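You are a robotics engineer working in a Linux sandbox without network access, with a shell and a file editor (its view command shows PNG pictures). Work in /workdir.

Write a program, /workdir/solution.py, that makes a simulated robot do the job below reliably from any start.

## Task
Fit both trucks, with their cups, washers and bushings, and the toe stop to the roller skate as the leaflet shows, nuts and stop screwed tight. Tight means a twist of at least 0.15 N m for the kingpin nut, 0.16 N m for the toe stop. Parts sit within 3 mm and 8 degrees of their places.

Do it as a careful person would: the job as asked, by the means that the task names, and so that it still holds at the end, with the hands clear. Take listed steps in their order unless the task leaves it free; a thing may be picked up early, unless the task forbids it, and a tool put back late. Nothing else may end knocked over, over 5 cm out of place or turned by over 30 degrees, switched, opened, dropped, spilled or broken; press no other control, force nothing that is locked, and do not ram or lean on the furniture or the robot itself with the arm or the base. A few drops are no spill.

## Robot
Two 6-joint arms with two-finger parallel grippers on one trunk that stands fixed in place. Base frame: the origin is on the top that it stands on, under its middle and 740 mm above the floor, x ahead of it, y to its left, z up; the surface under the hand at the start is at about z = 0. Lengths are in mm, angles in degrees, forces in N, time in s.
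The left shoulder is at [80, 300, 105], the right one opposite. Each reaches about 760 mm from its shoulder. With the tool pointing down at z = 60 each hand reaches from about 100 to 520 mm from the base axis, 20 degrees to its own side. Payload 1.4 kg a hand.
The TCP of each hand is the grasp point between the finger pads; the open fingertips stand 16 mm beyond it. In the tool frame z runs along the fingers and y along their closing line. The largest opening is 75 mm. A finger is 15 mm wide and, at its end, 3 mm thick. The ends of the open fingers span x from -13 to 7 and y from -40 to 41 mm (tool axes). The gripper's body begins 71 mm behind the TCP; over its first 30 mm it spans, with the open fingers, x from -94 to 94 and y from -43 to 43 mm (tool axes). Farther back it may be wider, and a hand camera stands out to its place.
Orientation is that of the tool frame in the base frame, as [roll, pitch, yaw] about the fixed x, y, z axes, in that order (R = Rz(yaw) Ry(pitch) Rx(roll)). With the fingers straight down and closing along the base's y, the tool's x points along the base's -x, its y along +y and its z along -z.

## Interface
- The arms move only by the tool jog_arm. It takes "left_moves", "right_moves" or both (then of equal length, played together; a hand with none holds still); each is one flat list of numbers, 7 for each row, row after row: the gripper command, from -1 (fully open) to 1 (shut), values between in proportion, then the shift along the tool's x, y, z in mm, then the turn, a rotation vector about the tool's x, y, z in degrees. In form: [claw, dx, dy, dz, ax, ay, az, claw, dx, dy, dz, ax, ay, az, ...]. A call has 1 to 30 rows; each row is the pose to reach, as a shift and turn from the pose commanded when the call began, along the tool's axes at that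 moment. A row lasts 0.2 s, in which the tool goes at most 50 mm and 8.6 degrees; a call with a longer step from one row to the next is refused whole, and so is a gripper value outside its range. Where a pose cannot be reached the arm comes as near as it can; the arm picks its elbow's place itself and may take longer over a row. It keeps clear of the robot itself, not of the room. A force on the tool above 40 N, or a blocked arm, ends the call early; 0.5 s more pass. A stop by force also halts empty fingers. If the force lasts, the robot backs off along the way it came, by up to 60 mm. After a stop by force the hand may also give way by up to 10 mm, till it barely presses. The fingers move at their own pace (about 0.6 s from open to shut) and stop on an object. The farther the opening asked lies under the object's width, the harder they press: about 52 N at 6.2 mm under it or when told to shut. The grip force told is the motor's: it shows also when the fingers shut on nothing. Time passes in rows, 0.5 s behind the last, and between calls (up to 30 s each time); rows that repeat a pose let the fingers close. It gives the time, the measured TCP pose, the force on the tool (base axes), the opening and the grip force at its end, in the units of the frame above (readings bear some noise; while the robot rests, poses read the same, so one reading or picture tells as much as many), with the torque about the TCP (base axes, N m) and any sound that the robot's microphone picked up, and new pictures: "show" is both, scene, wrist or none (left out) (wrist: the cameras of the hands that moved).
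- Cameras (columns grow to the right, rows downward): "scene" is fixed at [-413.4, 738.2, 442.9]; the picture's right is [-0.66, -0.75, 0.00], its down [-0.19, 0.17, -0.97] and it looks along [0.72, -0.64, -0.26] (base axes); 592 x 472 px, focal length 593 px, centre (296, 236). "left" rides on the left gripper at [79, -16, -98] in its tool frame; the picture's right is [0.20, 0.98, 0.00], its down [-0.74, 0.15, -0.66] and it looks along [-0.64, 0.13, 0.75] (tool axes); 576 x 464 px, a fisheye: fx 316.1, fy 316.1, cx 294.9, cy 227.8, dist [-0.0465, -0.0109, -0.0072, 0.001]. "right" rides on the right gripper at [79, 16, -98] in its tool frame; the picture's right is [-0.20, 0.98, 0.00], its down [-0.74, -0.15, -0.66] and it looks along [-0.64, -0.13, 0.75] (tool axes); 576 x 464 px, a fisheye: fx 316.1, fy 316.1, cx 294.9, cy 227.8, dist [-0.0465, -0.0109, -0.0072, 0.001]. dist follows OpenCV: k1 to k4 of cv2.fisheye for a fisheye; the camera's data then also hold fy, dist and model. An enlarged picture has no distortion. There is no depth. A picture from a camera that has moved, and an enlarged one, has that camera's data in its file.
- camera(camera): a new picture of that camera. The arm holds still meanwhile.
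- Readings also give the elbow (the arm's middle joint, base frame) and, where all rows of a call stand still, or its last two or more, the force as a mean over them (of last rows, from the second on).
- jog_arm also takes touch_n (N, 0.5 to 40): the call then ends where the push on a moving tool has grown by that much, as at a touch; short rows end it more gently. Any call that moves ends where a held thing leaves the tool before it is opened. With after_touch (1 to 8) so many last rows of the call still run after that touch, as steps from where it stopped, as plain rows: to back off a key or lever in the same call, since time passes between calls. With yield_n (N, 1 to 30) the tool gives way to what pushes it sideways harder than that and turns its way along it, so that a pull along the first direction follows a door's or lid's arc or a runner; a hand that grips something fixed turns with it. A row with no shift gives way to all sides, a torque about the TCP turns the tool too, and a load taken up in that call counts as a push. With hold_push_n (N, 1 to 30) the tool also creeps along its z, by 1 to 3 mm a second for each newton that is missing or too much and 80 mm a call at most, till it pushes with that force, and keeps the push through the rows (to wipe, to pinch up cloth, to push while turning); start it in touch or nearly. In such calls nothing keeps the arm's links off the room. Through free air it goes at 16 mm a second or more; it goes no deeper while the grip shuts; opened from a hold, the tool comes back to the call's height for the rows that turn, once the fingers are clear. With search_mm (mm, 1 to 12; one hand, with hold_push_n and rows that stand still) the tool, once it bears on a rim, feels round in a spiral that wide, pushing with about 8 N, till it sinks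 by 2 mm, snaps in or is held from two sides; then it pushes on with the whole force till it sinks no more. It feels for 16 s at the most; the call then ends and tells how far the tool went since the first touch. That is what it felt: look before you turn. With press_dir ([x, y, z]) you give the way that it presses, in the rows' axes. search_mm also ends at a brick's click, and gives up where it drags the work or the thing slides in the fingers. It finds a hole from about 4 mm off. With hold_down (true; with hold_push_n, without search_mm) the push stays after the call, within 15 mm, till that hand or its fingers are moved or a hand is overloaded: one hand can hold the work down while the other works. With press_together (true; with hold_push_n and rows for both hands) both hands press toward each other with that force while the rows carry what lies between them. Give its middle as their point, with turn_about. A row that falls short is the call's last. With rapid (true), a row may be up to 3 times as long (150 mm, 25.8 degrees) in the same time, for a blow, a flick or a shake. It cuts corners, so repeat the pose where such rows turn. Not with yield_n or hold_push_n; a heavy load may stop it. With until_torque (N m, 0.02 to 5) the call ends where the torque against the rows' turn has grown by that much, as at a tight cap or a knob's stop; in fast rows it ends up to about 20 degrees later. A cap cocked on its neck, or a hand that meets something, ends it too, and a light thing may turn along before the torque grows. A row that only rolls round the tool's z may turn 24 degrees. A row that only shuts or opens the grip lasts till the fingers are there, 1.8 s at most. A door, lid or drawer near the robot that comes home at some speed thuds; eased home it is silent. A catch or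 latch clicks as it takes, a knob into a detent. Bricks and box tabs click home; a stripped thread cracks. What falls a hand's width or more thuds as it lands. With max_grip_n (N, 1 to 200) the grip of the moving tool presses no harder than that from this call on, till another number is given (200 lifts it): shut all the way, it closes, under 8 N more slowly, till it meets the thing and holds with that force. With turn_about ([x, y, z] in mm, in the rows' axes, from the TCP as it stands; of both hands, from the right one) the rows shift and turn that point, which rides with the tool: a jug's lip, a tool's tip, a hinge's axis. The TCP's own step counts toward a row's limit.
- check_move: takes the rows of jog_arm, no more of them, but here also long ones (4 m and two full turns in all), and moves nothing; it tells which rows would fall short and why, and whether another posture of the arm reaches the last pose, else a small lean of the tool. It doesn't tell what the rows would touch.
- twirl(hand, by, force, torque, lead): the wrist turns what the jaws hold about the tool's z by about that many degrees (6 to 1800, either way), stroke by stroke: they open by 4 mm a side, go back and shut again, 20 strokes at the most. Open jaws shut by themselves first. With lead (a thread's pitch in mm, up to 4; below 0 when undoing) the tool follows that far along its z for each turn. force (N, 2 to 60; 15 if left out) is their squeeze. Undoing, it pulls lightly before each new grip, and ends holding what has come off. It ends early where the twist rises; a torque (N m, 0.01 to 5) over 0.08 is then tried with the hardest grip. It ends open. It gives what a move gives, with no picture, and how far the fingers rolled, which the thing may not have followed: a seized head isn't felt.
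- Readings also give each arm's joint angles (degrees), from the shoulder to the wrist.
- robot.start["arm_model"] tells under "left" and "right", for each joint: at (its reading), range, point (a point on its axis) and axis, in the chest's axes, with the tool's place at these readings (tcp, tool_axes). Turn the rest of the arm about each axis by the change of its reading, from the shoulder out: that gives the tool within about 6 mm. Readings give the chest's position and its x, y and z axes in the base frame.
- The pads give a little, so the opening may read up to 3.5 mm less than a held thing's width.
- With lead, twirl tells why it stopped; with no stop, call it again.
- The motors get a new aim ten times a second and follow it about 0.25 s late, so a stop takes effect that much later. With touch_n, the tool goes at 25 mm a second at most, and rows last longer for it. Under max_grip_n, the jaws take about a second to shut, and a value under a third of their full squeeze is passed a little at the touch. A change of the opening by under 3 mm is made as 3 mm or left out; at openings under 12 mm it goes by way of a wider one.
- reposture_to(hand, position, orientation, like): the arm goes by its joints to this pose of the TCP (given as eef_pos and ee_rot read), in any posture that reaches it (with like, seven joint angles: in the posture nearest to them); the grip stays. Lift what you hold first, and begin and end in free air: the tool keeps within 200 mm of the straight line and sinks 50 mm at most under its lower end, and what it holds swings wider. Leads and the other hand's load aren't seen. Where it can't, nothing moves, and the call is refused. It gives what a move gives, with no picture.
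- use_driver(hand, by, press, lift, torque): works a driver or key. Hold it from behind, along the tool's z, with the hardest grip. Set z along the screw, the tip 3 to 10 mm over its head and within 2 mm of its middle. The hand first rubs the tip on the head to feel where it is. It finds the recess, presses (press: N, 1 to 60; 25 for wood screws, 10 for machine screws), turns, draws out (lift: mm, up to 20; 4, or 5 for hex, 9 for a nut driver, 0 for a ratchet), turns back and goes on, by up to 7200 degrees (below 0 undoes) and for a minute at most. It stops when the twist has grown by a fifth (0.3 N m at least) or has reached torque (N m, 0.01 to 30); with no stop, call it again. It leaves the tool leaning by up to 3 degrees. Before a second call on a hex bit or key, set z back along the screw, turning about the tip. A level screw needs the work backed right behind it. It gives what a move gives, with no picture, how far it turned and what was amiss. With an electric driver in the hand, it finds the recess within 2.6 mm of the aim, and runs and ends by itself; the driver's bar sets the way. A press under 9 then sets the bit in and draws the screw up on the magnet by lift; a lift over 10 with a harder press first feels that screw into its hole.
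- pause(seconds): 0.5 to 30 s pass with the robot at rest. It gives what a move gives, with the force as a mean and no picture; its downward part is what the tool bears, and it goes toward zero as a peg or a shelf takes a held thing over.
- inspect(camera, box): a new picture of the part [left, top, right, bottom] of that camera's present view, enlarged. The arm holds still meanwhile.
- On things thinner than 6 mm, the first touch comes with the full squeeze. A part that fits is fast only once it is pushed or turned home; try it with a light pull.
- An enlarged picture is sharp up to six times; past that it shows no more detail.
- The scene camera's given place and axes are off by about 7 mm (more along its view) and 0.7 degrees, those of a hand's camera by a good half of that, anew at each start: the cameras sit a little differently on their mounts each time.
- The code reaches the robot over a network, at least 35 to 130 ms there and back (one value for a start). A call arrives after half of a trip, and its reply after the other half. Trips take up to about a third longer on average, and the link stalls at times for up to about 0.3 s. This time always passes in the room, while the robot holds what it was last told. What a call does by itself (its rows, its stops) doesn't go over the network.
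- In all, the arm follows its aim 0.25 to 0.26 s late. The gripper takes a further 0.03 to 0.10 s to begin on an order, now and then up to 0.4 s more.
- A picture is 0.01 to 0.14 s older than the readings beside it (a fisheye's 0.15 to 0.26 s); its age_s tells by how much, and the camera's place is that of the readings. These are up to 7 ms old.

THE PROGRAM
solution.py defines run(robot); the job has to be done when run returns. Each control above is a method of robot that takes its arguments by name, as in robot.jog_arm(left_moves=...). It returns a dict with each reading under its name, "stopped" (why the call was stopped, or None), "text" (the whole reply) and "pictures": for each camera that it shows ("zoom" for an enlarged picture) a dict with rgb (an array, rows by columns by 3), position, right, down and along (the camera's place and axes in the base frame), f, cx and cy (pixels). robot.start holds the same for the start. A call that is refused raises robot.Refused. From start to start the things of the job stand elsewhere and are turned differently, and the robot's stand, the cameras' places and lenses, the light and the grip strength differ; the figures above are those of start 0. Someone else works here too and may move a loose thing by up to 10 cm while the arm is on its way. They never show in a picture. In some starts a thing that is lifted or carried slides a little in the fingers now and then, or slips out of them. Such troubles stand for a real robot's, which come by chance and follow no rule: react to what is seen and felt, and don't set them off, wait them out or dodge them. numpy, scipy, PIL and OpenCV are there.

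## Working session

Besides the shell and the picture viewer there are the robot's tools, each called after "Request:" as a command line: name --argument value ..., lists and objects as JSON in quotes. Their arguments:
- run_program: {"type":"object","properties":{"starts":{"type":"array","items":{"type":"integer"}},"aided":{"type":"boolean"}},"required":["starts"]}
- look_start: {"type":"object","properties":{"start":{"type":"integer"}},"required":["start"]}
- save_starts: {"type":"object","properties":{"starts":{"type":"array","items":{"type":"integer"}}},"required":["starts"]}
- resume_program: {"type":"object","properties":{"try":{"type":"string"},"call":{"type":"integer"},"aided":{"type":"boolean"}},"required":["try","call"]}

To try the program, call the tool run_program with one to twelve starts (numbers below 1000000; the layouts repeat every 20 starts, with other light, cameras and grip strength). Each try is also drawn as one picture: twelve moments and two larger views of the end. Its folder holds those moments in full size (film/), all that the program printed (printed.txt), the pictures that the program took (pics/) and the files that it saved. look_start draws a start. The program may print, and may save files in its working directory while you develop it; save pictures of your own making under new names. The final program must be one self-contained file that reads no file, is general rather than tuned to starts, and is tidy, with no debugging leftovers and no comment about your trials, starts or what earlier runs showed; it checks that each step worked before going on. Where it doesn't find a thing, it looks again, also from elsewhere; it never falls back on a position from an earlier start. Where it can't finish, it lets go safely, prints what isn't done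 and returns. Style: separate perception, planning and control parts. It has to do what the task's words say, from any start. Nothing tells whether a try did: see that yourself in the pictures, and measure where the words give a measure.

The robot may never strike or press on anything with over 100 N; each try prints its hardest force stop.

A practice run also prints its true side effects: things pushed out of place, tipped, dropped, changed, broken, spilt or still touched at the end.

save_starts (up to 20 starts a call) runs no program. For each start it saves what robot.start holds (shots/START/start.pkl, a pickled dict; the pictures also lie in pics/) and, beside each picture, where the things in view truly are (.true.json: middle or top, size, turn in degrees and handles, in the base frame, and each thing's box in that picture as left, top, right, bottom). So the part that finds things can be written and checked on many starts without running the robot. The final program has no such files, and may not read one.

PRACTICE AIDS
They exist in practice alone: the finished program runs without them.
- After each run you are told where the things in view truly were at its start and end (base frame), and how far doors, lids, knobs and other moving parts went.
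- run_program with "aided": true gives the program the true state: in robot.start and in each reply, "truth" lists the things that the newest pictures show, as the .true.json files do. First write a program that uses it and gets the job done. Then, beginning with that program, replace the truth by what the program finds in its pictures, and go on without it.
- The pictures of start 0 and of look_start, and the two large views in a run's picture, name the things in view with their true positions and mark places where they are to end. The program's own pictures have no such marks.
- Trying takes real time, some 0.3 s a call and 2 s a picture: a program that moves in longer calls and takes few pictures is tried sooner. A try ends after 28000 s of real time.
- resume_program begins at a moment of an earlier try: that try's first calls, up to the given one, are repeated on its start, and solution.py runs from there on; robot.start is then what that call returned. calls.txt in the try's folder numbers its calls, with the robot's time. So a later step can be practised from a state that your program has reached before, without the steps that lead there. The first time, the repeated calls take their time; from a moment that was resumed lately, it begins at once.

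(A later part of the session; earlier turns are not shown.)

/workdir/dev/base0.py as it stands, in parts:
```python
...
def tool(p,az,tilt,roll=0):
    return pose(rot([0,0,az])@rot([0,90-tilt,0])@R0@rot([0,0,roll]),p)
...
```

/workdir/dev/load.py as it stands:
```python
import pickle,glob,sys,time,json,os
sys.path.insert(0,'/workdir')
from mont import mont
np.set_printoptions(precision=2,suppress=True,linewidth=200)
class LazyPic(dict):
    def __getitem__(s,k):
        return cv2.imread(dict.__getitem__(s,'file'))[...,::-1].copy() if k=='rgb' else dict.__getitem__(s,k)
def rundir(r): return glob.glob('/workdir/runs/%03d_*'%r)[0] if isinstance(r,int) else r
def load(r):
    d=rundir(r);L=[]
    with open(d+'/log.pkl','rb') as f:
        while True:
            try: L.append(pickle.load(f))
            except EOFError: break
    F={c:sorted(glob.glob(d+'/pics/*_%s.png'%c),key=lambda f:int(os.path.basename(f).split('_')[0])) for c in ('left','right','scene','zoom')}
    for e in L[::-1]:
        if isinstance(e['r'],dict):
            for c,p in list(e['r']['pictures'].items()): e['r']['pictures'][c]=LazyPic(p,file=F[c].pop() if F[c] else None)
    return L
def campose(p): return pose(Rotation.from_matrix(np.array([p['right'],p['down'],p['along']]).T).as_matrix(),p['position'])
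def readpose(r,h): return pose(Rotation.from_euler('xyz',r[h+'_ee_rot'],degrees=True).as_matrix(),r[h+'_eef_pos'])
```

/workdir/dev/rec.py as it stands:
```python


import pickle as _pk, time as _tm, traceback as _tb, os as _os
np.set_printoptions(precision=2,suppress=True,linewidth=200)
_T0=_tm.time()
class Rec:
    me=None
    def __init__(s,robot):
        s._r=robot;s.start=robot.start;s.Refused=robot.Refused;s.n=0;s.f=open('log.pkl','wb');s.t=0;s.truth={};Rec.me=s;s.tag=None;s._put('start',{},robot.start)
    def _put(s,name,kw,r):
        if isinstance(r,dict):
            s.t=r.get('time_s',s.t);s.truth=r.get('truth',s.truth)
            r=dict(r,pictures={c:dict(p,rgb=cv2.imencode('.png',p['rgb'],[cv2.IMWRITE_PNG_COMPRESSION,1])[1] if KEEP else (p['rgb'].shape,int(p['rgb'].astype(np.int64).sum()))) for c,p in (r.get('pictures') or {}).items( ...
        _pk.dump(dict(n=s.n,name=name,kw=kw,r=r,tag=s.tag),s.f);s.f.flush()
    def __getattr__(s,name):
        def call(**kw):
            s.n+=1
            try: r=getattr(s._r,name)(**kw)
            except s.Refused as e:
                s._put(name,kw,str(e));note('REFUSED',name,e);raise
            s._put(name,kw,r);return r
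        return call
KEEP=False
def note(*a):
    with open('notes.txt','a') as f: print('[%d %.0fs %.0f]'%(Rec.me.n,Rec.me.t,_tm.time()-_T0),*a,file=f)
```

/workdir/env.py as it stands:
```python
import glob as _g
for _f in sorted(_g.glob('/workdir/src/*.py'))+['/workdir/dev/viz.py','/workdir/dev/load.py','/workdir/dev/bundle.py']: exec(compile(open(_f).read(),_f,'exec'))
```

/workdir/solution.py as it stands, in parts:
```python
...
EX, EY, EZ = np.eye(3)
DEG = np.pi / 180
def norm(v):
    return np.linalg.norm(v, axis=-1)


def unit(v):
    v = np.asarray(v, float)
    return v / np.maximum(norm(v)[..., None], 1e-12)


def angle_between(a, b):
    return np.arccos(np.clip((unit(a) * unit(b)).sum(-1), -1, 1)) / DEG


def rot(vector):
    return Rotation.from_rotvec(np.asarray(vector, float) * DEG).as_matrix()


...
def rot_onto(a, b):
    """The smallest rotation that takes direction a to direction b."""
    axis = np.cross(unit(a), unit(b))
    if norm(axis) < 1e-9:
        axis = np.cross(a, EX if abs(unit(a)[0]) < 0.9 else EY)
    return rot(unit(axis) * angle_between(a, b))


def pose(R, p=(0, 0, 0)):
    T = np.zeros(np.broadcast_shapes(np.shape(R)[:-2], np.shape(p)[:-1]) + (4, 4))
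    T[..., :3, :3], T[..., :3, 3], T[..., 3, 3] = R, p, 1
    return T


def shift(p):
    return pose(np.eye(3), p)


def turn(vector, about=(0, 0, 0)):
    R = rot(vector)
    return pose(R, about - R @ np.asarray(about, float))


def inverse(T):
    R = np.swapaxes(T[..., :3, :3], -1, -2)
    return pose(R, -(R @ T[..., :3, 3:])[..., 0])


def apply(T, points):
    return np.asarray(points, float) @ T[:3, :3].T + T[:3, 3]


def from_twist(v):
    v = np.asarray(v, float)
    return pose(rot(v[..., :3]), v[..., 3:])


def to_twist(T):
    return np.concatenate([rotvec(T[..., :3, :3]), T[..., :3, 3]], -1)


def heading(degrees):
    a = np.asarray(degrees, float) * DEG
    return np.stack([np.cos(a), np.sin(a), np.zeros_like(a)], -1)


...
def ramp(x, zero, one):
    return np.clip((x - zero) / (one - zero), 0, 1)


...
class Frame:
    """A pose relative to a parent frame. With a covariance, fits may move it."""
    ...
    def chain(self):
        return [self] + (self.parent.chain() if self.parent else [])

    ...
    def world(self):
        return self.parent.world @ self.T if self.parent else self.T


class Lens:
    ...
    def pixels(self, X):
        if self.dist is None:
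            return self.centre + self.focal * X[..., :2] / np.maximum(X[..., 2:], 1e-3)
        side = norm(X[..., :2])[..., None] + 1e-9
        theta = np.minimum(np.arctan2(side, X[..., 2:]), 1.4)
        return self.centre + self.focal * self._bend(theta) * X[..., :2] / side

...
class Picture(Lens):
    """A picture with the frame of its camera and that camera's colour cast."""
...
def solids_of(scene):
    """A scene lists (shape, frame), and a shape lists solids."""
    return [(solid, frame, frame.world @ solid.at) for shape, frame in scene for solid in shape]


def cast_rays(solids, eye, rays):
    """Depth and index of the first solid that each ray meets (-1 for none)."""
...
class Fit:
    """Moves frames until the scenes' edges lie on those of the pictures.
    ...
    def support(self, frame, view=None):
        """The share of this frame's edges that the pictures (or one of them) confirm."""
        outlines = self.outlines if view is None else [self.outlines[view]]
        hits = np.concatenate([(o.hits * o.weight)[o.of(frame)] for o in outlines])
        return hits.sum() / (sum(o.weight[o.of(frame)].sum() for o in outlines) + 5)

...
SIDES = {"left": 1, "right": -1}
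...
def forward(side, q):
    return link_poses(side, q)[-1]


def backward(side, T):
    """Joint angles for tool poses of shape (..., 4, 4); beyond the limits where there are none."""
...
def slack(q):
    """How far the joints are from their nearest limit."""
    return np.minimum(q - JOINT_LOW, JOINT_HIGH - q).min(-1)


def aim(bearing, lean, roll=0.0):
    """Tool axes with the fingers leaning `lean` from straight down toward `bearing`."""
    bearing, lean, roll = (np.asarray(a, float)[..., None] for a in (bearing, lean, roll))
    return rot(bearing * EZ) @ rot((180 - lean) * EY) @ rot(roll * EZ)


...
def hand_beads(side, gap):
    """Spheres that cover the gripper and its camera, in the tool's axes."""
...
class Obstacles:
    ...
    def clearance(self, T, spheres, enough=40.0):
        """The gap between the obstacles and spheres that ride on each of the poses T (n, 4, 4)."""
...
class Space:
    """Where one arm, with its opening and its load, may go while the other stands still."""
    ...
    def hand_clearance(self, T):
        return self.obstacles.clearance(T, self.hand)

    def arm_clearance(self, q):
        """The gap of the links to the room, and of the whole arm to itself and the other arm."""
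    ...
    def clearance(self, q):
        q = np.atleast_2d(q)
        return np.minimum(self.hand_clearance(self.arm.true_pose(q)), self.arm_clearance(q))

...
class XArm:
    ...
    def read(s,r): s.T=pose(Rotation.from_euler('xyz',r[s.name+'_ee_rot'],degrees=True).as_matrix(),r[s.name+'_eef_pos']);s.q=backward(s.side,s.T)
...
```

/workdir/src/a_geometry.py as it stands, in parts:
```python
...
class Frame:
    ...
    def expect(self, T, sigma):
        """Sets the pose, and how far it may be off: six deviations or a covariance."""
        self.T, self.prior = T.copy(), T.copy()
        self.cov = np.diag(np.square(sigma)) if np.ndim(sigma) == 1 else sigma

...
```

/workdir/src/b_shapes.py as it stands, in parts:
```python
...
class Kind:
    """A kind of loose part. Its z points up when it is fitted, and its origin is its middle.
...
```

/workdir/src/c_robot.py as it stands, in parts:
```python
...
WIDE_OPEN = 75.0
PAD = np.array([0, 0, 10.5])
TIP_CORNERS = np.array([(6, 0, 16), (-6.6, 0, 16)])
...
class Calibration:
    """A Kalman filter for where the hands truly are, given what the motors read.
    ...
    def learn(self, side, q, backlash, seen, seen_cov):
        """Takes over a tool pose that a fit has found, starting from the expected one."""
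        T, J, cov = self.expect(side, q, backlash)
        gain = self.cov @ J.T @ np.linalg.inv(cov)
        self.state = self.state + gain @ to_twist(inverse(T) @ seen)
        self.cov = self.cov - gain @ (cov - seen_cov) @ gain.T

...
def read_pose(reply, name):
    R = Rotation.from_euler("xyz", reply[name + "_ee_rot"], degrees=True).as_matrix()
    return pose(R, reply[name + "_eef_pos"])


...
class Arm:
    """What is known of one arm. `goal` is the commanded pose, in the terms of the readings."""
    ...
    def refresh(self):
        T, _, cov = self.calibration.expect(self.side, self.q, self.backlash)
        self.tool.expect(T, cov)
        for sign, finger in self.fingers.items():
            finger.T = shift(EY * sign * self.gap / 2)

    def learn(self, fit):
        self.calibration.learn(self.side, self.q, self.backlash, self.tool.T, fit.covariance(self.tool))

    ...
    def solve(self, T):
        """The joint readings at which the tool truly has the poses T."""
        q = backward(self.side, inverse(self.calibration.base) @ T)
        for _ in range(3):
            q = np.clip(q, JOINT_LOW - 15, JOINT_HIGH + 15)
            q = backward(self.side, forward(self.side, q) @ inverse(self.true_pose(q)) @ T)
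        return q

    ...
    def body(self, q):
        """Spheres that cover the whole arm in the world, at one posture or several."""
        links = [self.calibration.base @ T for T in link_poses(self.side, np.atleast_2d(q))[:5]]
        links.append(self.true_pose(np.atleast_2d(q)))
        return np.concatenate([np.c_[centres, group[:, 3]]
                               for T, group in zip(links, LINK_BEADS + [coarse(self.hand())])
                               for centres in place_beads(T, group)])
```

```bash
cd /workdir && cat > src/e_world.py <<'E'


class Part:
    """A part that has been seen. `seat` is set once it is on the skate."""

    def __init__(self, kind, T):
        self.kind, self.frame, self.seat = kind, Frame(T), None

    @property
    def centre(self):
        return self.frame.world[:3, 3]

    @property
    def axis(self):
        return self.frame.world[:3, 2]

    def attach(self, parent):
        T = self.frame.world
        self.frame.parent, self.frame.T = parent, inverse(parent.world) @ T if parent else T

    def doubt(self, tilt, spin, sideways, height):
        """Lets fits move the part by about so much, reckoned about and along the vertical."""
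        R = block_diag(*[self.frame.world[:3, :3]] * 2)
        self.frame.expect(self.frame.T, R.T @ np.diag(np.square([tilt, tilt, spin, sideways, sideways, height])) @ R)


class World:
    """All that is known of the arms and the parts."""

    def __init__(self, start):
        self.calibration = Calibration()
        self.arms = [Arm(name, start, self.calibration) for name in SIDES]
        self.bench, self.skate, self.parts = Frame(ORIGIN), Frame(ORIGIN), []

    def other(self, arm):
        return self.arms[arm is self.arms[0]]

    def scene(self):
        return [(BENCH_SHAPE, self.bench), (SKATE_SHAPE, self.skate), *self.arms[0].scene(), *self.arms[1].scene(),
                *[(part.kind.shape, part.frame) for part in self.parts]]

    def find_mount(self, arm, pictures, nominal):
        """Finds where the camera sits on the hand, from the fingers' outlines."""
        arm.camera.prior, arm.camera.cov = nominal, np.diag(np.square([0.25, 0.25, 0.25, 3.5, 3.5, 3.5]))
        scale = pictures[0].focal[0] / arm.lens.focal[0]
        return Fit(pictures, arm.scene(), [arm.camera], list(arm.fingers.values()), 25 * scale,
                   (int(12 * scale), 8, 4), 24, 3)

    def find_hand(self, arm, picture):
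        """Corrects the calibration from the board and the skate, if the picture confirms them."""
        doubt = np.sqrt(np.diag(arm.tool.cov))
        reach = int(np.clip(2.5 * picture.focal[0] * (norm(doubt[:3]) * DEG + norm(doubt[3:]) / 250), 10, 50))
        fit = Fit([picture], self.scene(), [arm.tool], [self.bench, self.skate], 0, (reach, 8, 4), 32, 4)
        confirmed = fit.outlines[0].hits.sum() > 25 and fit.outlines[0].hits.mean() > 0.35
        if confirmed:
            arm.learn(fit)
        for each in self.arms:
            each.refresh()
        return confirmed

    def find_part(self, part, pictures, sweep_mm):
        """Fits a loose part that is about where it is believed to be; gives the share of its edges seen."""
        scale = pictures[0].focal[0] / norm(part.centre - pictures[0].camera.world[:3, 3])
        fit = Fit(pictures, self.scene(), [part.frame], None, sweep_mm * scale, (int(2.5 * scale + 4), 8, 4), 24, 5)
        return fit.support(part.frame)

    def find_at_skate(self, part, pictures, sweep_mm):
        """Fits the hands to the skate, then a part; gives the share of its edges seen in each picture."""
        scene, landmarks = self.scene(), [self.skate]
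        for arm, picture in pictures.items():
            scale = picture.focal[0] / norm(part.centre - picture.camera.world[:3, 3])
            Fit([picture], scene, [arm.tool], landmarks, 6 * scale, (int(2 * scale), 8), 24, 7)
            Fit([picture], scene, [part.frame], None, sweep_mm * scale, (int(2 * scale),), 24, 7)
        fit = Fit(list(pictures.values()), scene, [part.frame] + [arm.tool for arm in pictures],
                  landmarks + [part.frame], 0, (16, 6, 4), 24, 6)
        for view, arm in enumerate(pictures):
            if fit.support(self.skate, view) > 0.25:
                arm.learn(fit)
        return [fit.support(part.frame, view) for view in range(len(pictures))]
E
cat > src/g_plan.py <<'E'


class Seat:
    """Where a part is to end. Over its `pose`, the part first meets the skate at the height `entry`
    and is let go at the height `release`."""

    def __init__(self, name, kind, base, height, entry, release):
        self.name, self.kind, self.pose = name, kind, base @ shift(EZ * height)
        self.entry, self.release = entry - height, release - height

    def at(self, height):
        return shift(EZ * height) @ self.pose


def seats():
    """The leaflet's steps, in their order."""
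    axles = [pin @ turn(EZ * yaw) for pin, yaw in zip(PINS, (90, -90))]
    layers = [("cup", CUP, SOCKETS, 7.9, SOCKET_TOP + 7.9, 7.9),
              ("lower washer", WASHER, PINS, 5.2, PIN_TOP + 1.2, 30),
              ("lower bushing", BUSHING, PINS, 12.4, PIN_TOP + 6, 30),
              ("truck", TRUCK, axles, 21, PIN_TOP + 2.6, 21),
              ("upper bushing", BUSHING, PINS, 29.6, PIN_TOP + 6, 44),
              ("upper washer", WASHER, PINS, 36.8, PIN_TOP + 1.2, 45),
              ("nut", NUT, PINS, 43.5, PIN_TOP + 5.5, 43.5)]
    return [Seat(f"{end} {name}", kind, base, *heights) for name, kind, bases, *heights in layers
            for end, base in zip(("rear", "front"), bases)] + [Seat("toe stop", STOP, BOSS, 29.1, BOSS_TOP + 19, 29.1)]


LEANS = np.array([-75, -60, -45, -30, -15, 0, 12, 22, 28, 34, 40, 46, 53, 62, 75, 88])
BEARINGS = np.arange(-180, 180, 6)
LIFT = 50.0


def grips(kind):
    """Tool poses in the part's frame and their costs. Round parts take these turned about z as well."""
    if kind is TRUCK:
        places = [(shift(AXLE[:3, 3]) @ turn(EY * roll) @ turn(EZ * yaw) @ shift(-EZ * AXLE[2, 3]), abs(roll) / 12)
                  for roll in (0, -12, 12, -24, 24) for yaw in (-90, 90)]
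    else:
        places = [(shift(p), norm(p) / 3) for p in ((0, 0, 0), (0, 0, 2), (-3, 0, 0), (3, 0, 0))]
    found = []
    for lean, (place, cost) in itertools.product(LEANS, places):
        T = pose(aim(0, lean)) @ shift(-PAD)
        T = shift(EZ * (kind.grip_floor - apply(T, TIP_CORNERS)[:, 2].min())) @ T
        found.append((place @ T, cost + abs(lean - 38) / 20))
    return np.array([T for T, _ in found]), np.array([cost for _, cost in found])


def spins(kind, degrees=BEARINGS):
    return ORIGIN[None] if kind is TRUCK else pose(rot(np.asarray(degrees)[:, None] * EZ))


def raised(T, height):
    return shift(EZ * height) @ T


class Planner:
    """Chooses grips, postures and viewpoints."""

    def __init__(self, world):
        self.world, self.rng = world, np.random.default_rng(0)

    def space(self, arm, gap=None, target=None, other=None):
        """`target` is a part that the fingers may touch, `other` the postures of the other arm to avoid."""
        obstacles = FIXTURES + [(part.frame.world @ T, half) for part in self.world.parts if not part.frame.parent
                                for T, half in (part.kind.guards if part is target else part.kind.bulk)]
        return Space(arm, obstacles, () if other is None else self.world.other(arm).body(other), gap)

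    @staticmethod
    def strain(space, T, heights):
        """What it costs to move the tool up and down over the poses T; infinite where it can't."""
        cost, alive = np.zeros(len(T)), np.arange(len(T))
        for height in heights:
            if len(alive):
                room = slack(space.arm.solve(raised(T[alive], height)))
                cost[alive] += 2 * ramp(room, 16, 3) / len(heights)
                alive = alive[room > 3]
        for height in heights:
            if len(alive):
                alive = alive[space.hand_clearance(raised(T[alive], height)) > 0.3]
            if len(alive):
                poses = raised(T[alive], height)
                gaps = space.arm_clearance(space.arm.solve(poses))
                cost[alive] += ramp(gaps, 20, 3) + 1.5 * ramp(space.things.clearance(poses, space.hand), 10, 0)
                alive = alive[gaps > 3]
        return np.where(np.isin(np.arange(len(T)), alive), cost, np.inf)

    def placing(self, arm, grip, seat):
        """The cost of bringing a part to its seat in this grip, and the part's pose there."""
        space = self.space(arm, 2 * seat.kind.radius + 6)
        space.hand = hand_beads(arm.side, 2 * seat.kind.radius + 6)
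        poses = seat.pose @ spins(seat.kind)
        cost = self.strain(space, poses @ grip, (seat.release, seat.entry, seat.entry + 25))
        if seat.kind in (NUT, STOP):
            stroke = np.zeros(len(cost))
            for i in np.tile(np.flatnonzero(np.isfinite(cost)), 2):
                stroke[i] = stroke[i - 1] + 6
            cost = np.where(stroke > 35, cost / 4 + 400 / np.clip(stroke, 1, 130), np.inf)
        else:
            cost = cost + np.abs(arm.solve(poses @ grip)[:, 4] - 90) / 30
        return cost.min(), poses[cost.argmin()]

    def picking(self, arm, part, onward):
        """The cheapest way to take a part, as (cost, the part's pose, grip, opening).

        `onward(grip)` is the cost of what follows. The pose is turned so that the grip applies to it.
        """
        kind, best = part.kind, (np.inf,)
        faces = [part.frame.world @ turn(EX * flip) for flip in (0, 180)[:1 + kind.two_sided]]
        poses = np.concatenate([T @ spins(kind, np.arctan2(T[2, 1], T[2, 0]) / DEG + BEARINGS[::2]) for T in faces])
        held, costs = grips(kind)
        spaces = [(gap, self.space(arm, gap, part), extra) for gap, extra in ((2 * kind.radius + 14, 0), (2 * kind.radius + 7, 1.5))]
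        for index in np.argsort(costs):
            T = poses @ held[index]
            level = np.flatnonzero((np.abs(T[:, 2, 1]) < 0.55) & (T[:, 2, 2] < -0.3))
            for gap, space, extra in spaces:
                if len(level) and costs[index] + extra < best[0]:
                    cost = self.strain(space, T[level], (0, 20, LIFT)) + 6 * np.abs(T[level, 2, 1]) + costs[index] + extra
                    if cost.min() < best[0] and cost.min() + onward(index) < best[0]:
                        best = (cost.min() + onward(index), poses[level[cost.argmin()]], held[index], gap)
        return best

    def viewpoints(self, space, target, elevations, distances, count=4000):
        """Free postures in which the arm's camera has the target beside its fingers, and the camera's poses."""
        arm, draw = space.arm, lambda low, high: self.rng.uniform(low, high, (count, 1))
        R = rot(draw(0, 360) * EZ) @ rot((90 + draw(*elevations)) * EY)
        eyes = target - R[:, :, 2] * draw(*distances)
        cameras = pose(R @ rot(draw(0, 360) * EZ) @ rot(draw(-18, 18) * EY - draw(17, 26) * EX), eyes)
        T = cameras @ inverse(arm.camera.T)
        chosen = np.flatnonzero(slack(backward(arm.side, inverse(space.base) @ T)) > 3)[:300]
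        if not len(chosen):
            return np.zeros((0, 6)), cameras[:0]
        q = arm.solve(T[chosen])
        free = (slack(q) > 3) & (space.clearance(q) > 18)
        return q[free], cameras[chosen][free]

    def watching(self, arm, worker_postures, scene, spots, across):
        """A posture from which the arm sees these spots, as nearly square to `across` as it can."""
        target = spots.mean(0)
        q, cameras = self.viewpoints(self.space(arm, other=worker_postures), target, (8, 40), (150, 250), 8000)
        solids, costs = solids_of(scene), []
        for eye in cameras[:, :3, 3]:
            hidden = cast_rays(solids, eye, unit(spots - eye))[0] < norm(spots - eye) - 22
            sight = unit(target - eye)
            costs.append(8 * hidden.mean() + 4 * (unit(sight[:2]) @ unit(across[:2])) ** 2 + 3 * abs(sight[2] + 0.35)
                         + norm(target - eye) / 100)
        return q[np.argmin(costs)] if costs else None
E
cat > src/h_rig.py <<'E'


# ======================================================================================
# Control
# ======================================================================================

class Trouble(Exception):
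    """A step didn't work."""


class Rig:
    """Moves the arms and takes pictures."""

    RUN_UP = np.array([1.0, 0, 0, 0, 1.5, 1.5])

    def __init__(self, robot, world, planner):
        self.robot, self.world, self.planner = robot, world, planner

    def play(self, arm, postures, opening=None, **options):
        """Commands one posture a row; gives the reason for a stop, if there was one."""
        arm.opening = arm.opening if opening is None else min(opening, WIDE_OPEN)
        postures = np.array(postures)
        while len(postures):
            poses = forward(arm.side, postures[:30])
            twists = to_twist(inverse(arm.goal) @ poses)
            count = int(np.cumprod(norm(twists[:, :3]) < 165).sum())
            rows = np.c_[np.full(count, 1 - 2 * arm.opening / WIDE_OPEN), twists[:count, 3:], twists[:count, :3]]
            reply = self.robot.jog_arm(**{arm.name + "_moves": rows.ravel().tolist()}, **options)
            for step in np.diff([backward(arm.side, arm.goal), *postures[:count]], axis=0):
                arm.backlash = np.clip(arm.backlash + step / 0.35, -1, 1)
            for each in self.world.arms:
                each.read(reply)
            if reply["stopped"]:
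                arm.goal = forward(arm.side, arm.q)
                return reply["stopped"]
            arm.goal, postures = poses[count - 1], postures[count:]
        return None

    @staticmethod
    def glide(arm, start, end):
        """Postures from start to end that begin and end gently and keep to the limits of a row."""
        for count in itertools.count(1):
            share = 0.5 - 0.5 * np.cos(np.linspace(0.4, np.pi - 0.4, count + 1)) / np.cos(0.4)
            postures = start + (end - start) * share[:, None]
            poses = forward(arm.side, postures)
            steps = to_twist(inverse(poses[:-1]) @ poses[1:])
            if norm(steps[:, :3]).max() < 8.2 and norm(steps[:, 3:]).max() < 46:
                return list(postures[1:])

    def follow(self, arm, waypoints, opening=None, **options):
        waypoints = [backward(arm.side, arm.goal), *waypoints]
        stop = self.play(arm, sum((self.glide(arm, a, b) for a, b in zip(waypoints, waypoints[1:])), []),
                         opening, **options)
        if stop:
            raise Trouble(f"the {arm.name} arm was stopped: {stop}")

    def travel(self, arm, q, opening=None):
        """Goes to a posture, round whatever is in the way."""
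        space = self.planner.space(arm, max(arm.gap, opening or 0), other=self.world.other(arm).q)
        route = space.route(arm.q, q) if slack(q) > 0 else None
        if route is None:
            raise Trouble(f"the {arm.name} arm has no way to go")
        self.follow(arm, route + [q], opening)

    def settle(self, arm, T, above=8.0):
        """Brings the tool to a pose by the same run-up each time, so that friction and backlash repeat."""
        high, middle, low = arm.solve(np.array([raised(T, share * above) for share in (1, 0.4, 0)])) + arm.lag
        self.follow(arm, [high - self.RUN_UP] * 2 + [high] * 2 + [middle, low, low])
        arm.lag = np.clip(low - arm.q, -3, 3)

    def slide(self, arm, T, start, end, pace=4.0, opening=None, **options):
        """Moves straight up or down between two heights over a pose, `pace` mm a row."""
        heights = np.linspace(start, end, int(abs(end - start) / pace) + 2)[1:]
        self.follow(arm, arm.solve(np.array([raised(T, height) for height in heights])) + arm.lag, opening, **options)

    def grip(self, arm, opening, rows=3, **options):
        self.follow(arm, [backward(arm.side, arm.goal)] * rows, opening, **options)

    def picture(self, arm):
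        return Picture(self.robot.camera(camera=arm.name)["pictures"][arm.name], arm.camera, arm.cast)

    def close_up(self, arm, centre, radius):
        """An enlarged picture of a sphere."""
        sight = apply(inverse(arm.camera.world), centre)
        half = np.clip(arm.lens.focal[0] * radius / norm(sight), 40, 200)
        middle = np.clip(arm.lens.pixels(sight), half, arm.lens.size - half)
        corners = [int(v) for v in (*(middle - half), *(middle + half))]
        return Picture(self.robot.inspect(camera=arm.name, box=corners)["pictures"]["zoom"], arm.camera, arm.cast)
E
cat > dev/hooks.py <<'E'


def _ov(o):
    im=o.picture.rgb.clip(0,255).astype(np.uint8).copy();hits=getattr(o,'hits',np.ones(len(o.uv)))
    for u,a,h,w in zip(o.uv,o.along,hits,o.weight):
        if w>0: cv2.line(im,tuple(((u-a*1.2)*16).astype(int).tolist()),tuple(((u+a*1.2)*16).astype(int).tolist()),(0,255,255) if h>0.3 else (255,0,0),1,cv2.LINE_AA,4)
    return im
_fit0=Fit.__init__
def _fit1(s,*a,**k):
    _fit0(s,*a,**k);Fit.last=s
Fit.__init__=_fit1
def snap(name):
    for i,o in enumerate(Fit.last.outlines): cv2.imwrite('ov_%04d_%s%d.jpg'%(Rec.me.n,name,i),_ov(o)[::-1,::-1,::-1])
class _P(_pk.Pickler):
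    def persistent_id(s,o):
        if isinstance(o,Kind): return 'K'+o.name
        if isinstance(o,type) and globals().get(o.__name__) is o and o.__module__==Kind.__module__: return 'C'+o.__name__
        if isinstance(o,Rec): return 'R'
class _U(_pk.Unpickler):
    def persistent_load(s,i):
        if i=='R': return Rec.me
        return globals()[i[1:]] if i[0]=='C' else {k.name:k for k in (CUP,WASHER,BUSHING,NUT,STOP,TRUCK)}[i[1:]]
def checkpoint(o):
    with open('cp_%04d.pkl'%Rec.me.n,'wb') as f: _P(f).dump((Rec.me.n,o))
def restore(run,n):
    import glob
    Rec.me.n,o=_U(open(glob.glob('/workdir/runs/%03d_*/cp_%04d.pkl'%(run,n))[0],'rb')).load();return o
NAMES={'pivot cup':CUP,'cushion washer':WASHER,'yellow bushing':BUSHING,'kingpin nut':NUT,'toe stop':STOP,'skate truck':TRUCK}
BOARD=[np.zeros(3)]
def truth_near(part):
    c=apply(part.frame.world,(13.5,0,0) if part.kind is TRUCK else (0,0,0));C=[t for t in Rec.me.truth if NAMES.get(t['name']) is part.kind]
    if not C: return None
    t=min(C,key=lambda t:norm(t['centre']-BOARD[0]-c));return 'est',c,'tilt %.1f'%angle_between(part.axis,EZ),'truth',t['centre']-BOARD[0],t['tilt'],t['yaw']
E
cat > x2.py <<'E'


def trueparts(world,B):
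    for t in Rec.me.truth:
        k=NAMES.get(t['name']);c=np.array(t['centre'])-B
        if k and t['tilt'] in (0,1,179,180):
            T=pose(rot(EZ*t['yaw']),c)@shift((-13.5,0,0) if k is TRUCK else (0,0,0))
            if c[2]<60 and all(norm(p.centre-T[:3,3])>8 for p in world.parts): world.parts.append(Part(k,T))
PARK=np.array([-10,0,95,75,90,0.])
class Job:
    def __init__(s,robot):
        s.world=World(robot.start);s.planner=Planner(s.world);s.rig=Rig(robot,s.world,s.planner)
    def look(s,arm,t,el,d):
        q,C=s.planner.viewpoints(s.planner.space(arm,other=s.world.other(arm).q),np.array(t,float),el,d)
        if not len(q): note('no view',t);return
        s.rig.travel(arm,q[norm(q-arm.q).argmin()]);p=s.rig.picture(arm);s.hand(arm,p);return p
    def hand(s,arm,p):
        T=arm.tool.T;sd=np.sqrt(np.diag(arm.tool.cov));ok=s.world.find_hand(arm,p);snap('hand');note('hand',arm.name,ok,'%.2f'%Fit.last.outlines[0].hits.mean(),to_twist(inverse(T)@arm.tool.T),sd)
    def park(s,arm):
        if norm(arm.q-PARK)>5: s.rig.travel(arm,PARK)
    def pick(s,seat):
        w,pl,rig=s.world,s.planner,s.rig;best=(np.inf,);held,_=grips(seat.kind)
        for arm in w.arms:
            cache={}
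            def onward(i):
                if i not in cache: cache[i]=pl.placing(arm,held[i],seat)[0]
                return cache[i]
            for part in w.parts:
                if part.kind is seat.kind and not part.seat and (part.kind is not TRUCK or part.centre[1]*seat.pose[1,3]>0):
                    r=pl.picking(arm,part,onward)
                    if r[0]<best[0]: best=r+(arm,part)
        cost,T,grip,gap,arm,part=best;part.frame.T=T;note('PICK',seat.name,arm.name,'cost %.1f'%cost,part.centre,'lean %.0f'%angle_between(grip[:3,2],-EZ),gap,arm.solve(T@grip))
        s.park(w.other(arm));rig.travel(arm,arm.solve(raised(T@grip,LIFT)),gap);s.hand(arm,rig.picture(arm));arm.lag=np.zeros(6);rad=85 if part.kind is TRUCK else part.kind.radius+22
        for h in (LIFT,16):
            if h<LIFT:
                for i in range(2): rig.settle(arm,raised(part.frame.T@grip,h));note(' settle',(arm.tool.T-raised(part.frame.T@grip,h))[:3,3],arm.lag)
            part.doubt(3 if part.kind is TRUCK else .5,3 if part.kind is TRUCK else .01,4,.7);sup=w.find_part(part,[rig.close_up(arm,part.centre,rad)],8);snap('part');note(' part %.2f'%sup,*truth_near(part))
        G=part.frame.T@grip;rig.slide(arm,G,16,0);note(' down',(arm.tool.T-G)[:3,3],arm.force)
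        rig.grip(arm,0,max_grip_n=GRIP[part.kind]);part.attach(arm.tool);arm.held=part;note(' gap',arm.gap,(arm.tool.T-G)[:3,3]);part.frame.T[1,3]=0
        rig.slide(arm,G,0,LIFT,8);note(' gap',arm.gap)
        return arm,part
    def measure(s,arm,part,seat,first):
        w,rig=s.world,s.rig;c=(part.centre+[*seat.pose[:2,3],203])/2+EZ*6;R=block_diag(*[part.frame.T[:3,:3]]*2)
        part.frame.expect(part.frame.T,R.T@np.diag(np.square([3,6,3,2,1,2]))@R);T0=part.frame.T;E=[a.tool.T for a in w.arms]
        sup=w.find_at_skate(part,{a:rig.close_up(a,c,70 if part.kind is TRUCK else 48) for a in (arm,w.other(arm))},6 if first else 0);snap('sk')
        note(' seen',np.array(sup),np.array([Fit.last.support(w.skate,v) for v in (0,1)]),'inhand',R@to_twist(inverse(T0)@part.frame.T),'tools',*[(a.tool.T-e)[:3,3] for a,e in zip(w.arms,E)]);note('   ',part.centre-seat.pose[:3,3],part.axis[:2]/DEG,*(truth_near(part) or [0]))
    def target(s,part,seat,P):
        if part.kind is TRUCK: return seat.pose@inverse(part.frame.T)
        return pose(rot_onto((P@part.frame.T)[:3,2],EZ)@(P@part.frame.T)[:3,:3],seat.pose[:3,3])@inverse(part.frame.T)
    def align(s,arm,part,seat):
        w,pl,rig=s.world,s.planner,s.rig;o=w.other(arm)
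        cost,S=pl.placing(arm,inverse(part.frame.T),seat);note('PLACE',cost);P=S@inverse(part.frame.T)
        rig.travel(arm,arm.solve(raised(P,seat.entry+25)));arm.lag=np.zeros(6);rig.settle(arm,raised(P,seat.entry+10))
        post=arm.solve(np.array([raised(P,h) for h in (seat.release,seat.entry+25)]));spots=np.array([seat.at(seat.entry)[:3,3]+8*heading(a)+EZ*z for a in (0,90,180,270) for z in (-12,0)])
        q=pl.watching(o,post,[x for x in w.scene() if o.tool not in x[1].chain()],spots,spots.mean(0)-arm.camera.world[:3,3]);rig.travel(o,q,75)
        for i in range(5):
            s.measure(arm,part,seat,i==0);P=s.target(part,seat,P)
            if i>1 and norm((part.centre-seat.pose[:3,3])[:2])<.35: break
            rig.settle(arm,raised(P,seat.entry+3));note(' settle',(arm.tool.T-raised(P,seat.entry+3))[:3,3],arm.lag)
        return P
    def state(s,arm,part,seat,tag): note(' ',tag,part.centre-seat.pose[:3,3],'F',arm.force,'M',arm.torque,'gap',arm.gap)
    def place(s,arm,part,seat):
        w,rig=s.world,s.rig;P=s.align(arm,part,seat);h=seat.entry+3
        if part.kind is TRUCK:
            rig.slide(arm,P,h,16,3);h=16;s.measure(arm,part,seat,False);P=s.target(part,seat,P)
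        low=seat.release-(2 if seat.release<1 else 0)
        rig.slide(arm,P,h,low,2);s.state(arm,part,seat,'low');s.measure(arm,part,seat,False)
        if part.kind is CUP:
            for k in range(2): rig.slide(arm,P,low,low-3,2);low-=3;s.state(arm,part,seat,'push')
            s.measure(arm,part,seat,False);rig.slide(arm,P,low,0,2);low=0
        rig.grip(arm,2*part.kind.radius+7);part.attach(None);arm.held=None;part.seat=seat;part.frame.T=seat.pose.copy()
        rig.slide(arm,P,low,seat.entry+25,8);s.measure(arm,part,seat,True);checkpoint(s)
GRIP={CUP:25,WASHER:25,BUSHING:20,TRUCK:200,NUT:25,STOP:25}
def run(robot):
    robot=Rec(robot)
    try:
        B=BOARD[0]=np.array([368,18,0.]);s=Job(robot);w=s.world;w.calibration.origin=shift(-B);trueparts(w,B)
        for a in w.arms:
            a.refresh();a.nominal=a.camera.T;p=Picture(robot.start['pictures'][a.name],a.camera);w.find_mount(a,[p],a.nominal);note('mount',a.camera.T[:3,3]);s.hand(a,p)
        for a in w.arms: s.park(a)
        for a in w.arms:
            g=a.side
            for t,el,d in (((-60,250*g,12),(60,85),(220,260)),((-60,120*g,12),(45,70),(220,280)),((0,0,130),(0,25),(260,330)),((0,30*g,215),(25,40),(170,220))):
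                s.look(a,t,el,d);trueparts(w,B)
                if t[1]==250*g: w.find_mount(a,[s.rig.close_up(a,a.tool.T[:3,3],50)],a.nominal);note('mount',a.camera.T[:3,3]);snap('mount')
            s.park(a)
        note([(p.kind.name,p.centre) for p in w.parts]);checkpoint(s)
        for i in (0,2,4,6):
            seat=seats()[i];s.place(*s.pick(seat),seat)
    except Exception: note(_tb.format_exc())
E
cat > mk.sh <<'E'
cat src/*.py dev/rec.py dev/hooks.py "$@" > solution.py
E
cat > dev/fake.py <<'E'
# crude offline stand-in: follows commands exactly, returns a fixed picture
import pickle,os,sys,numpy as np
os.makedirs('/tmp/fake',exist_ok=True);os.chdir('/tmp/fake');os.system('rm -f *')
exec(compile(open('/workdir/solution.py').read(),'/workdir/solution.py','exec'))
import json,glob
class Fake:
    class Refused(Exception): pass
    def __init__(s,n):
        s.start=pickle.load(open('/workdir/shots/%d/start.pkl'%n,'rb'));T=[]
        for f in glob.glob('/workdir/shots/%d/pics/*.true.json'%n):
            j=json.load(open(f));T+=j if isinstance(j,list) else j['things']
        s.start['truth']=T;s.r=dict(s.start,stopped=None);s.T={h:read_pose(s.r,h) for h in SIDES}
    def jog_arm(s,**k):
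        for h in SIDES:
            if h+'_moves' in k:
                R=np.reshape(k[h+'_moves'],(-1,7));P=from_twist(np.r_[np.zeros((1,6)),R[:,[4,5,6,1,2,3]]]);d=to_twist(inverse(P[:-1])@P[1:]);m=3 if k.get('rapid') else 1
                assert norm(d[:,:3]).max()<8.6*m and norm(d[:,3:]).max()<50*m
                T=s.T[h]=s.T[h]@P[-1];s.r.update({h+'_eef_pos':T[:3,3],h+'_ee_rot':Rotation.from_matrix(T[:3,:3]).as_euler('xyz',degrees=True),h+'_finger_gap':max(37.5*(1-R[-1,0]),20),'time_s':s.r['time_s']+.5+.2*len(R)})
        return dict(s.r,pictures={})
    def camera(s,camera): return dict(pictures={camera:s.start['pictures'][camera]})
    def inspect(s,camera,box): return dict(pictures={'zoom':dict(s.start['pictures'][camera],rgb=s.start['pictures'][camera]['rgb']*0)})
    def pause(s,**k): return dict(s.r,pictures={})
run(Fake(int(sys.argv[1])))
E
sh mk.sh x2.py && time python3 dev/fake.py 2; grep -v -e settle -e seen -e '   ' /tmp/fake/notes.txt | cut -c1-200 | tail -50
```

```text
[0 0s 0] mount [ 80.48 -16.43 -99.68]
[0 0s 1] mount [ 86.12  19.09 -93.53]
[4 4s 1] hand left False 0.00 [0. 0. 0. 0. 0. 0.] [0.44 0.52 0.5  1.56 1.96 1.69]
[5 4s 2] mount [ 78.46 -16.91 -97.29]
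[7 5s 2] hand left False 0.04 [0. 0. 0. 0. 0. 0.] [0.49 0.63 0.57 1.87 2.35 1.93]
[9 7s 2] hand left False 0.03 [0. 0. 0. 0. 0. 0.] [0.65 0.87 0.81 2.57 2.67 2.64]
[11 8s 2] hand left False 0.02 [0. 0. 0. 0. 0. 0.] [0.84 0.9  1.02 3.2  3.35 2.51]
[14 13s 3] hand right False 0.01 [0. 0. 0. 0. 0. 0.] [0.68 1.63 0.88 4.05 2.79 2.37]
[15 13s 3] mount [ 78.73  14.97 -98.55]
[17 14s 4] hand right False 0.00 [0. 0. 0. 0. 0. 0.] [0.99 1.64 1.37 3.58 3.56 3.13]
[19 16s 4] hand right False 0.02 [0. 0. 0. 0. 0. 0.] [1.17 1.37 2.33 4.27 4.98 2.51]
[21 19s 5] hand right False 0.02 [0. 0. 0. 0. 0. 0.] [0.76 1.54 2.22 4.64 3.72 2.54]
[22 22s 12] PICK rear cup left cost 1.5 [-95.  78.  20.] lean 40 29.2 [ 54.54 -13.43 141.67  18.02 114.42  33.87]
[24 26s 14] hand left False 0.02 [0. 0. 0. 0. 0. 0.] [0.93 0.78 0.78 5.45 4.6  4.12]
[25 26s 14]  part 0.00 est [-95.  78.  20.] tilt 0.0 truth [-95.  78.  20.] 0 69.0
[28 29s 15]  part 0.00 est [-95.  78.  20.] tilt 0.0 truth [-95.  78.  20.] 0 69.0
[29 31s 15]  down [-0. -0. -0.] [0.  0.1 0.5]
[30 32s 15]  gap 20 [-0. -0. -0.]
[31 34s 15]  gap 20
[31 34s 15] PLACE 1.3697518869907022
[57 65s 26] hand left False 0.00 [0. 0. 0. 0. 0. 0.] [1.07 0.79 1.08 3.82 2.71 3.49]
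[58 65s 26]  part 0.00 est [-95. 245.  23.] tilt 0.0 truth [-95. 245.  23.] 0 -90.0
[61 69s 26]  part 0.00 est [-95. 245.  23.] tilt 0.0 truth [-95. 245.  23.] 0 -90.0
[62 71s 26]  down [ 0. -0.  0.] [0.  0.1 0.5]
[63 72s 26]  gap 20 [ 0. -0.  0.]
[64 74s 26]  gap 20
[64 74s 27] PLACE 0.0754158049829357
[85 99s 35] hand left False 0.07 [0. 0. 0. 0. 0. 0.] [1.07 0.81 1.14 3.58 3.73 2.82]
[86 99s 35]  part 0.00 est [-93. 200.  18.] tilt 0.0 truth [-93. 200.  18.] 0 66.0
[89 102s 36]  part 0.00 est [-93. 200.  18.] tilt 0.0 truth [-93. 200.  18.] 0 66.0
[90 104s 36]  down [-0. -0.  0.] [0.  0.1 0.5]
[91 105s 36]  gap 20 [-0. -0.  0.]
[92 107s 36]  gap 20
[92 107s 36] PLACE 0.1498153063054367
[113 132s 44] hand left False 0.00 [0. 0. 0. 0. 0. 0.] [0.73 0.87 0.7  3.85 2.19 2.67]
[114 132s 44]  part 0.00 est [ 45. 235.  32.] tilt 0.0 truth [ 45. 235.  32.] 0 90.0
[117 136s 45]  part 0.00 est [ 45. 235.  32.] tilt 0.0 truth [ 45. 235.  32.] 0 90.0
[118 137s 45]  down [-0. -0.  0.] [0.  0.1 0.5]
[119 138s 45]  gap 20 [-0. -0.  0.]
[120 140s 45]  gap 20
[120 140s 45] PLACE inf
real	0m56.515s
user	0m54.946s
sys	0m2.031s
```

```bash
cd /workdir && grep -e PICK -e 'hand.*True' /tmp/fake/notes.txt; tail -3 /tmp/fake/notes.txt; cat > dev/cp.py <<'E'
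exec(open('/workdir/env.py').read());exec(open('/workdir/dev/rec.py').read());exec(open('/workdir/dev/hooks.py').read())
class _R: n=0;t=0;truth=[]
Rec.me=_R()
def note(*a): print(*a)
E
cat > t1.py <<'E'
exec(open('dev/cp.py').read());exec(open('x2.py').read())
_,s=_U(open(sorted(glob.glob('/tmp/fake/cp*'))[3],'rb')).load();w=s.world;seat=seats()[6];H,C=grips(TRUCK)
for arm in w.arms:
  sp=s.planner.space(arm,22)
  for i in np.argsort(C)[:16]:
    T=np.array([seat.at(h)@H[i] for h in (0,31,56)]);q=arm.solve(T)
    if slack(q).min()>-15: print(arm.name,'%.0f'%angle_between(H[i][:3,2],-EZ),q[2],slack(q),sp.hand_clearance(T),sp.arm_clearance(q))
E
python3 t1.py
```

```text
[0 0s 0] hand left True 0.77 [ 0.09  1.1   1.59 -1.73  2.57  4.08] [ 2.07  2.7   3.78 24.29 21.91  8.78]
[0 0s 1] hand right True 0.85 [-1.62 -0.82  4.19 -1.31 -1.66 -1.88] [ 2.07  2.7   3.57 19.12 11.03  8.76]
[22 22s 12] PICK rear cup left cost 1.5 [-95.  78.  20.] lean 40 29.2 [ 54.54 -13.43 141.67  18.02 114.42  33.87]
[54 56s 25] PICK rear lower washer left cost 0.2 [-95. 245.  23.] lean 40 38 [-11.42 -12.84 139.2   51.86  50.06 -87.55]
[82 92s 34] PICK rear lower bushing left cost 0.2 [-93. 200.  18.] lean 40 35.0 [   1.51   -2.41  131.08   58.71   50.79 -101.9 ]
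[110 126s 44] PICK rear truck left cost 6.7 [ 45.  221.5  32. ] lean 41 29.8 [ -6.4   -0.81 129.17  16.12  66.85   9.91]
[137 158s 54]     [-0. -0. -2.] [0. 0.] est [ -0.   52.5 221.8] tilt 0.0 truth [ 45. 235.  32.] 0 90.0
[141 161s 56]  seen [0. 0.] [0. 0.] inhand [0. 0. 0. 0. 0. 0.] tools [-0.  0.  0.] [ 0. -0.  0.]
[141 161s 56]     [0. 0. 0.] [ 0. -0.] est [  0.   52.5 223.8] tilt 0.0 truth [ 45. 235.  32.] 0 90.0
left 40 [ 44.53  12.78  51.73  83.73 117.04  38.57] [20.6  12.23  4.27] [ 2.34  9.4  32.22] [40. 40. 40.]
left 34 [ 42.37  21.16  36.77  94.67 112.37  38.67] [12.95  3.58 -6.67] [ 2.28  9.42 32.21] [40. 40. 40.]
left 46 [ 46.74   6.38  63.04  74.38 121.87  38.01] [28.3  20.55 13.62] [ 2.72  9.38 32.22] [40. 40. 40.]
left 53 [ 49.35   0.06  74.44  63.85 127.59  36.59] [37.7  30.4  24.15] [ 3.36  9.37 32.21] [40. 40. 40.]
left 41 [ 48.65  25.    33.4   98.62 126.2   38.63] [  9.84   0.27 -10.62] [-2.    8.59 30.04] [40. 40. 40.]
left 41 [ 39.72   3.36  65.57  71.63 107.04  39.73] [30.75 23.12 16.37] [ 5.55 11.19 34.74] [40. 40. 40.]
```

```bash
cd /workdir && python3 - <<'E'
s=open('src/g_plan.py').read()
s=s.replace("def strain(space, T, heights):","def strain(space, T, heights, leeway=0.0):").replace("alive = alive[room > 3]","alive = alive[room > 4.5 - leeway]").replace("> 0.3]","> 0.3 - leeway]").replace("alive[gaps > 3]","alive[gaps > 4 - leeway]")
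s=s.replace("def placing(self, arm, grip, seat):","def placing(self, arm, grip, seat, leeway=0.0):").replace("seat.entry + 25))","seat.entry + 22), leeway)")
open('src/g_plan.py','w').write(s)
s=open('x2.py').read()
s=s.replace("inverse(part.frame.T),seat);note","inverse(part.frame.T),seat,3);note").replace("entry+25","entry+22")
open('x2.py','w').write(s)
E
sh mk.sh x2.py
```

```text
(no output)
```

Request:
run_program --starts '[2]' --aided true

```text
start 2: the program ran to its end; ended at 268 s after 163 calls; force stops 0; side effects: none; picture: runs/008_start2/film.png
truly, at the start (base frame, mm): pivot cup middle [273.0, 96.0, 20.0], turned 69.0 degrees; cushion washer middle [273.0, 263.0, 23.0], turned -90.0 degrees; yellow bushing middle [275.0, 218.0, 18.0], turned 66.0 degrees; skate truck middle [413.0, 253.0, 32.0], turned 90.0 degrees; yellow bushing middle [328.0, 339.0, 18.0], turned 39.0 degrees; cushion washer middle [273.0, 318.0, 23.0], turned -90.0 degrees; pivot cup middle [285.0, -95.0, 20.0], turned -113.0 degrees; cushion washer middle [273.0, -227.0, 23.0], turned -90.0 degrees; yellow bushing middle [426.0, -349.0, 6.0], turned 151.0 degrees; skate truck middle [413.0, -227.0, 32.0], turned -90.0 degrees; yellow bushing middle [219.0, -263.0, 10.0], turned 102.0 degrees; cushion washer middle [273.0, -282.0, 23.0], turned -90.0 degrees; kingpin nut middle [240.0, 44.0, 18.0], turned -85.0 degrees; kingpin nut middle [258.0, 158.0, 18.0], turned -23.0 degrees; toe stop middle [261.0, -34.0, 31.0], turned 54.0 degrees; right wheel of the rear truck middle [358.0, 264.0, 42.0], turned to -0.0 degrees (shut 0.0, open 360.0)
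truly, at the end (base frame, mm): pivot cup middle [367.0, 93.0, 212.0], turned 48.0 degrees; cushion washer middle [368.0, 57.0, 208.0], turned -49.0 degrees; yellow bushing middle [367.0, 56.0, 216.0], turned 121.0 degrees; skate truck middle [414.0, 252.0, 32.0], turned 83.0 degrees; yellow bushing middle [328.0, 339.0, 18.0], turned 39.0 degrees; cushion washer middle [273.0, 318.0, 23.0], turned -90.0 degrees; pivot cup middle [285.0, -95.0, 20.0], turned -113.0 degrees; cushion washer middle [273.0, -227.0, 23.0], turned -90.0 degrees; skate truck middle [413.0, -227.0, 32.0], turned -90.0 degrees; yellow bushing middle [219.0, -263.0, 10.0], turned 102.0 degrees; cushion washer middle [273.0, -282.0, 23.0], turned -90.0 degrees; kingpin nut middle [240.0, 44.0, 18.0], turned -85.0 degrees; kingpin nut middle [258.0, 158.0, 18.0], turned -23.0 degrees; toe stop middle [261.0, -34.0, 31.0], turned 54.0 degrees; roller skate middle [368.0, 15.0, 132.0], turned -90.0 degrees; skate kit board middle [368.0, 18.0, 21.0], turned -90.0 degrees
truly, parts that move: right wheel of the rear truck turns from 0 (shut) to 360 (open) degrees: -0 at the start, -0.2 to -0 on the way, -0.2 at the end; left wheel of the front truck turns from 0 (shut) to 360 (open) degrees: -0 at the start, -0 to -0 on the way, -0 at the end; right wheel of the front truck turns from 0 (shut) to 360 (open) degrees: -0 at the start, -0 to -0 on the way, -0 at the end; left wheel of the rear truck turns from 0 (shut) to 360 (open) degrees: -19.3 at the start, -19.4 to -19.3 on the way, -19.4 at the end
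```

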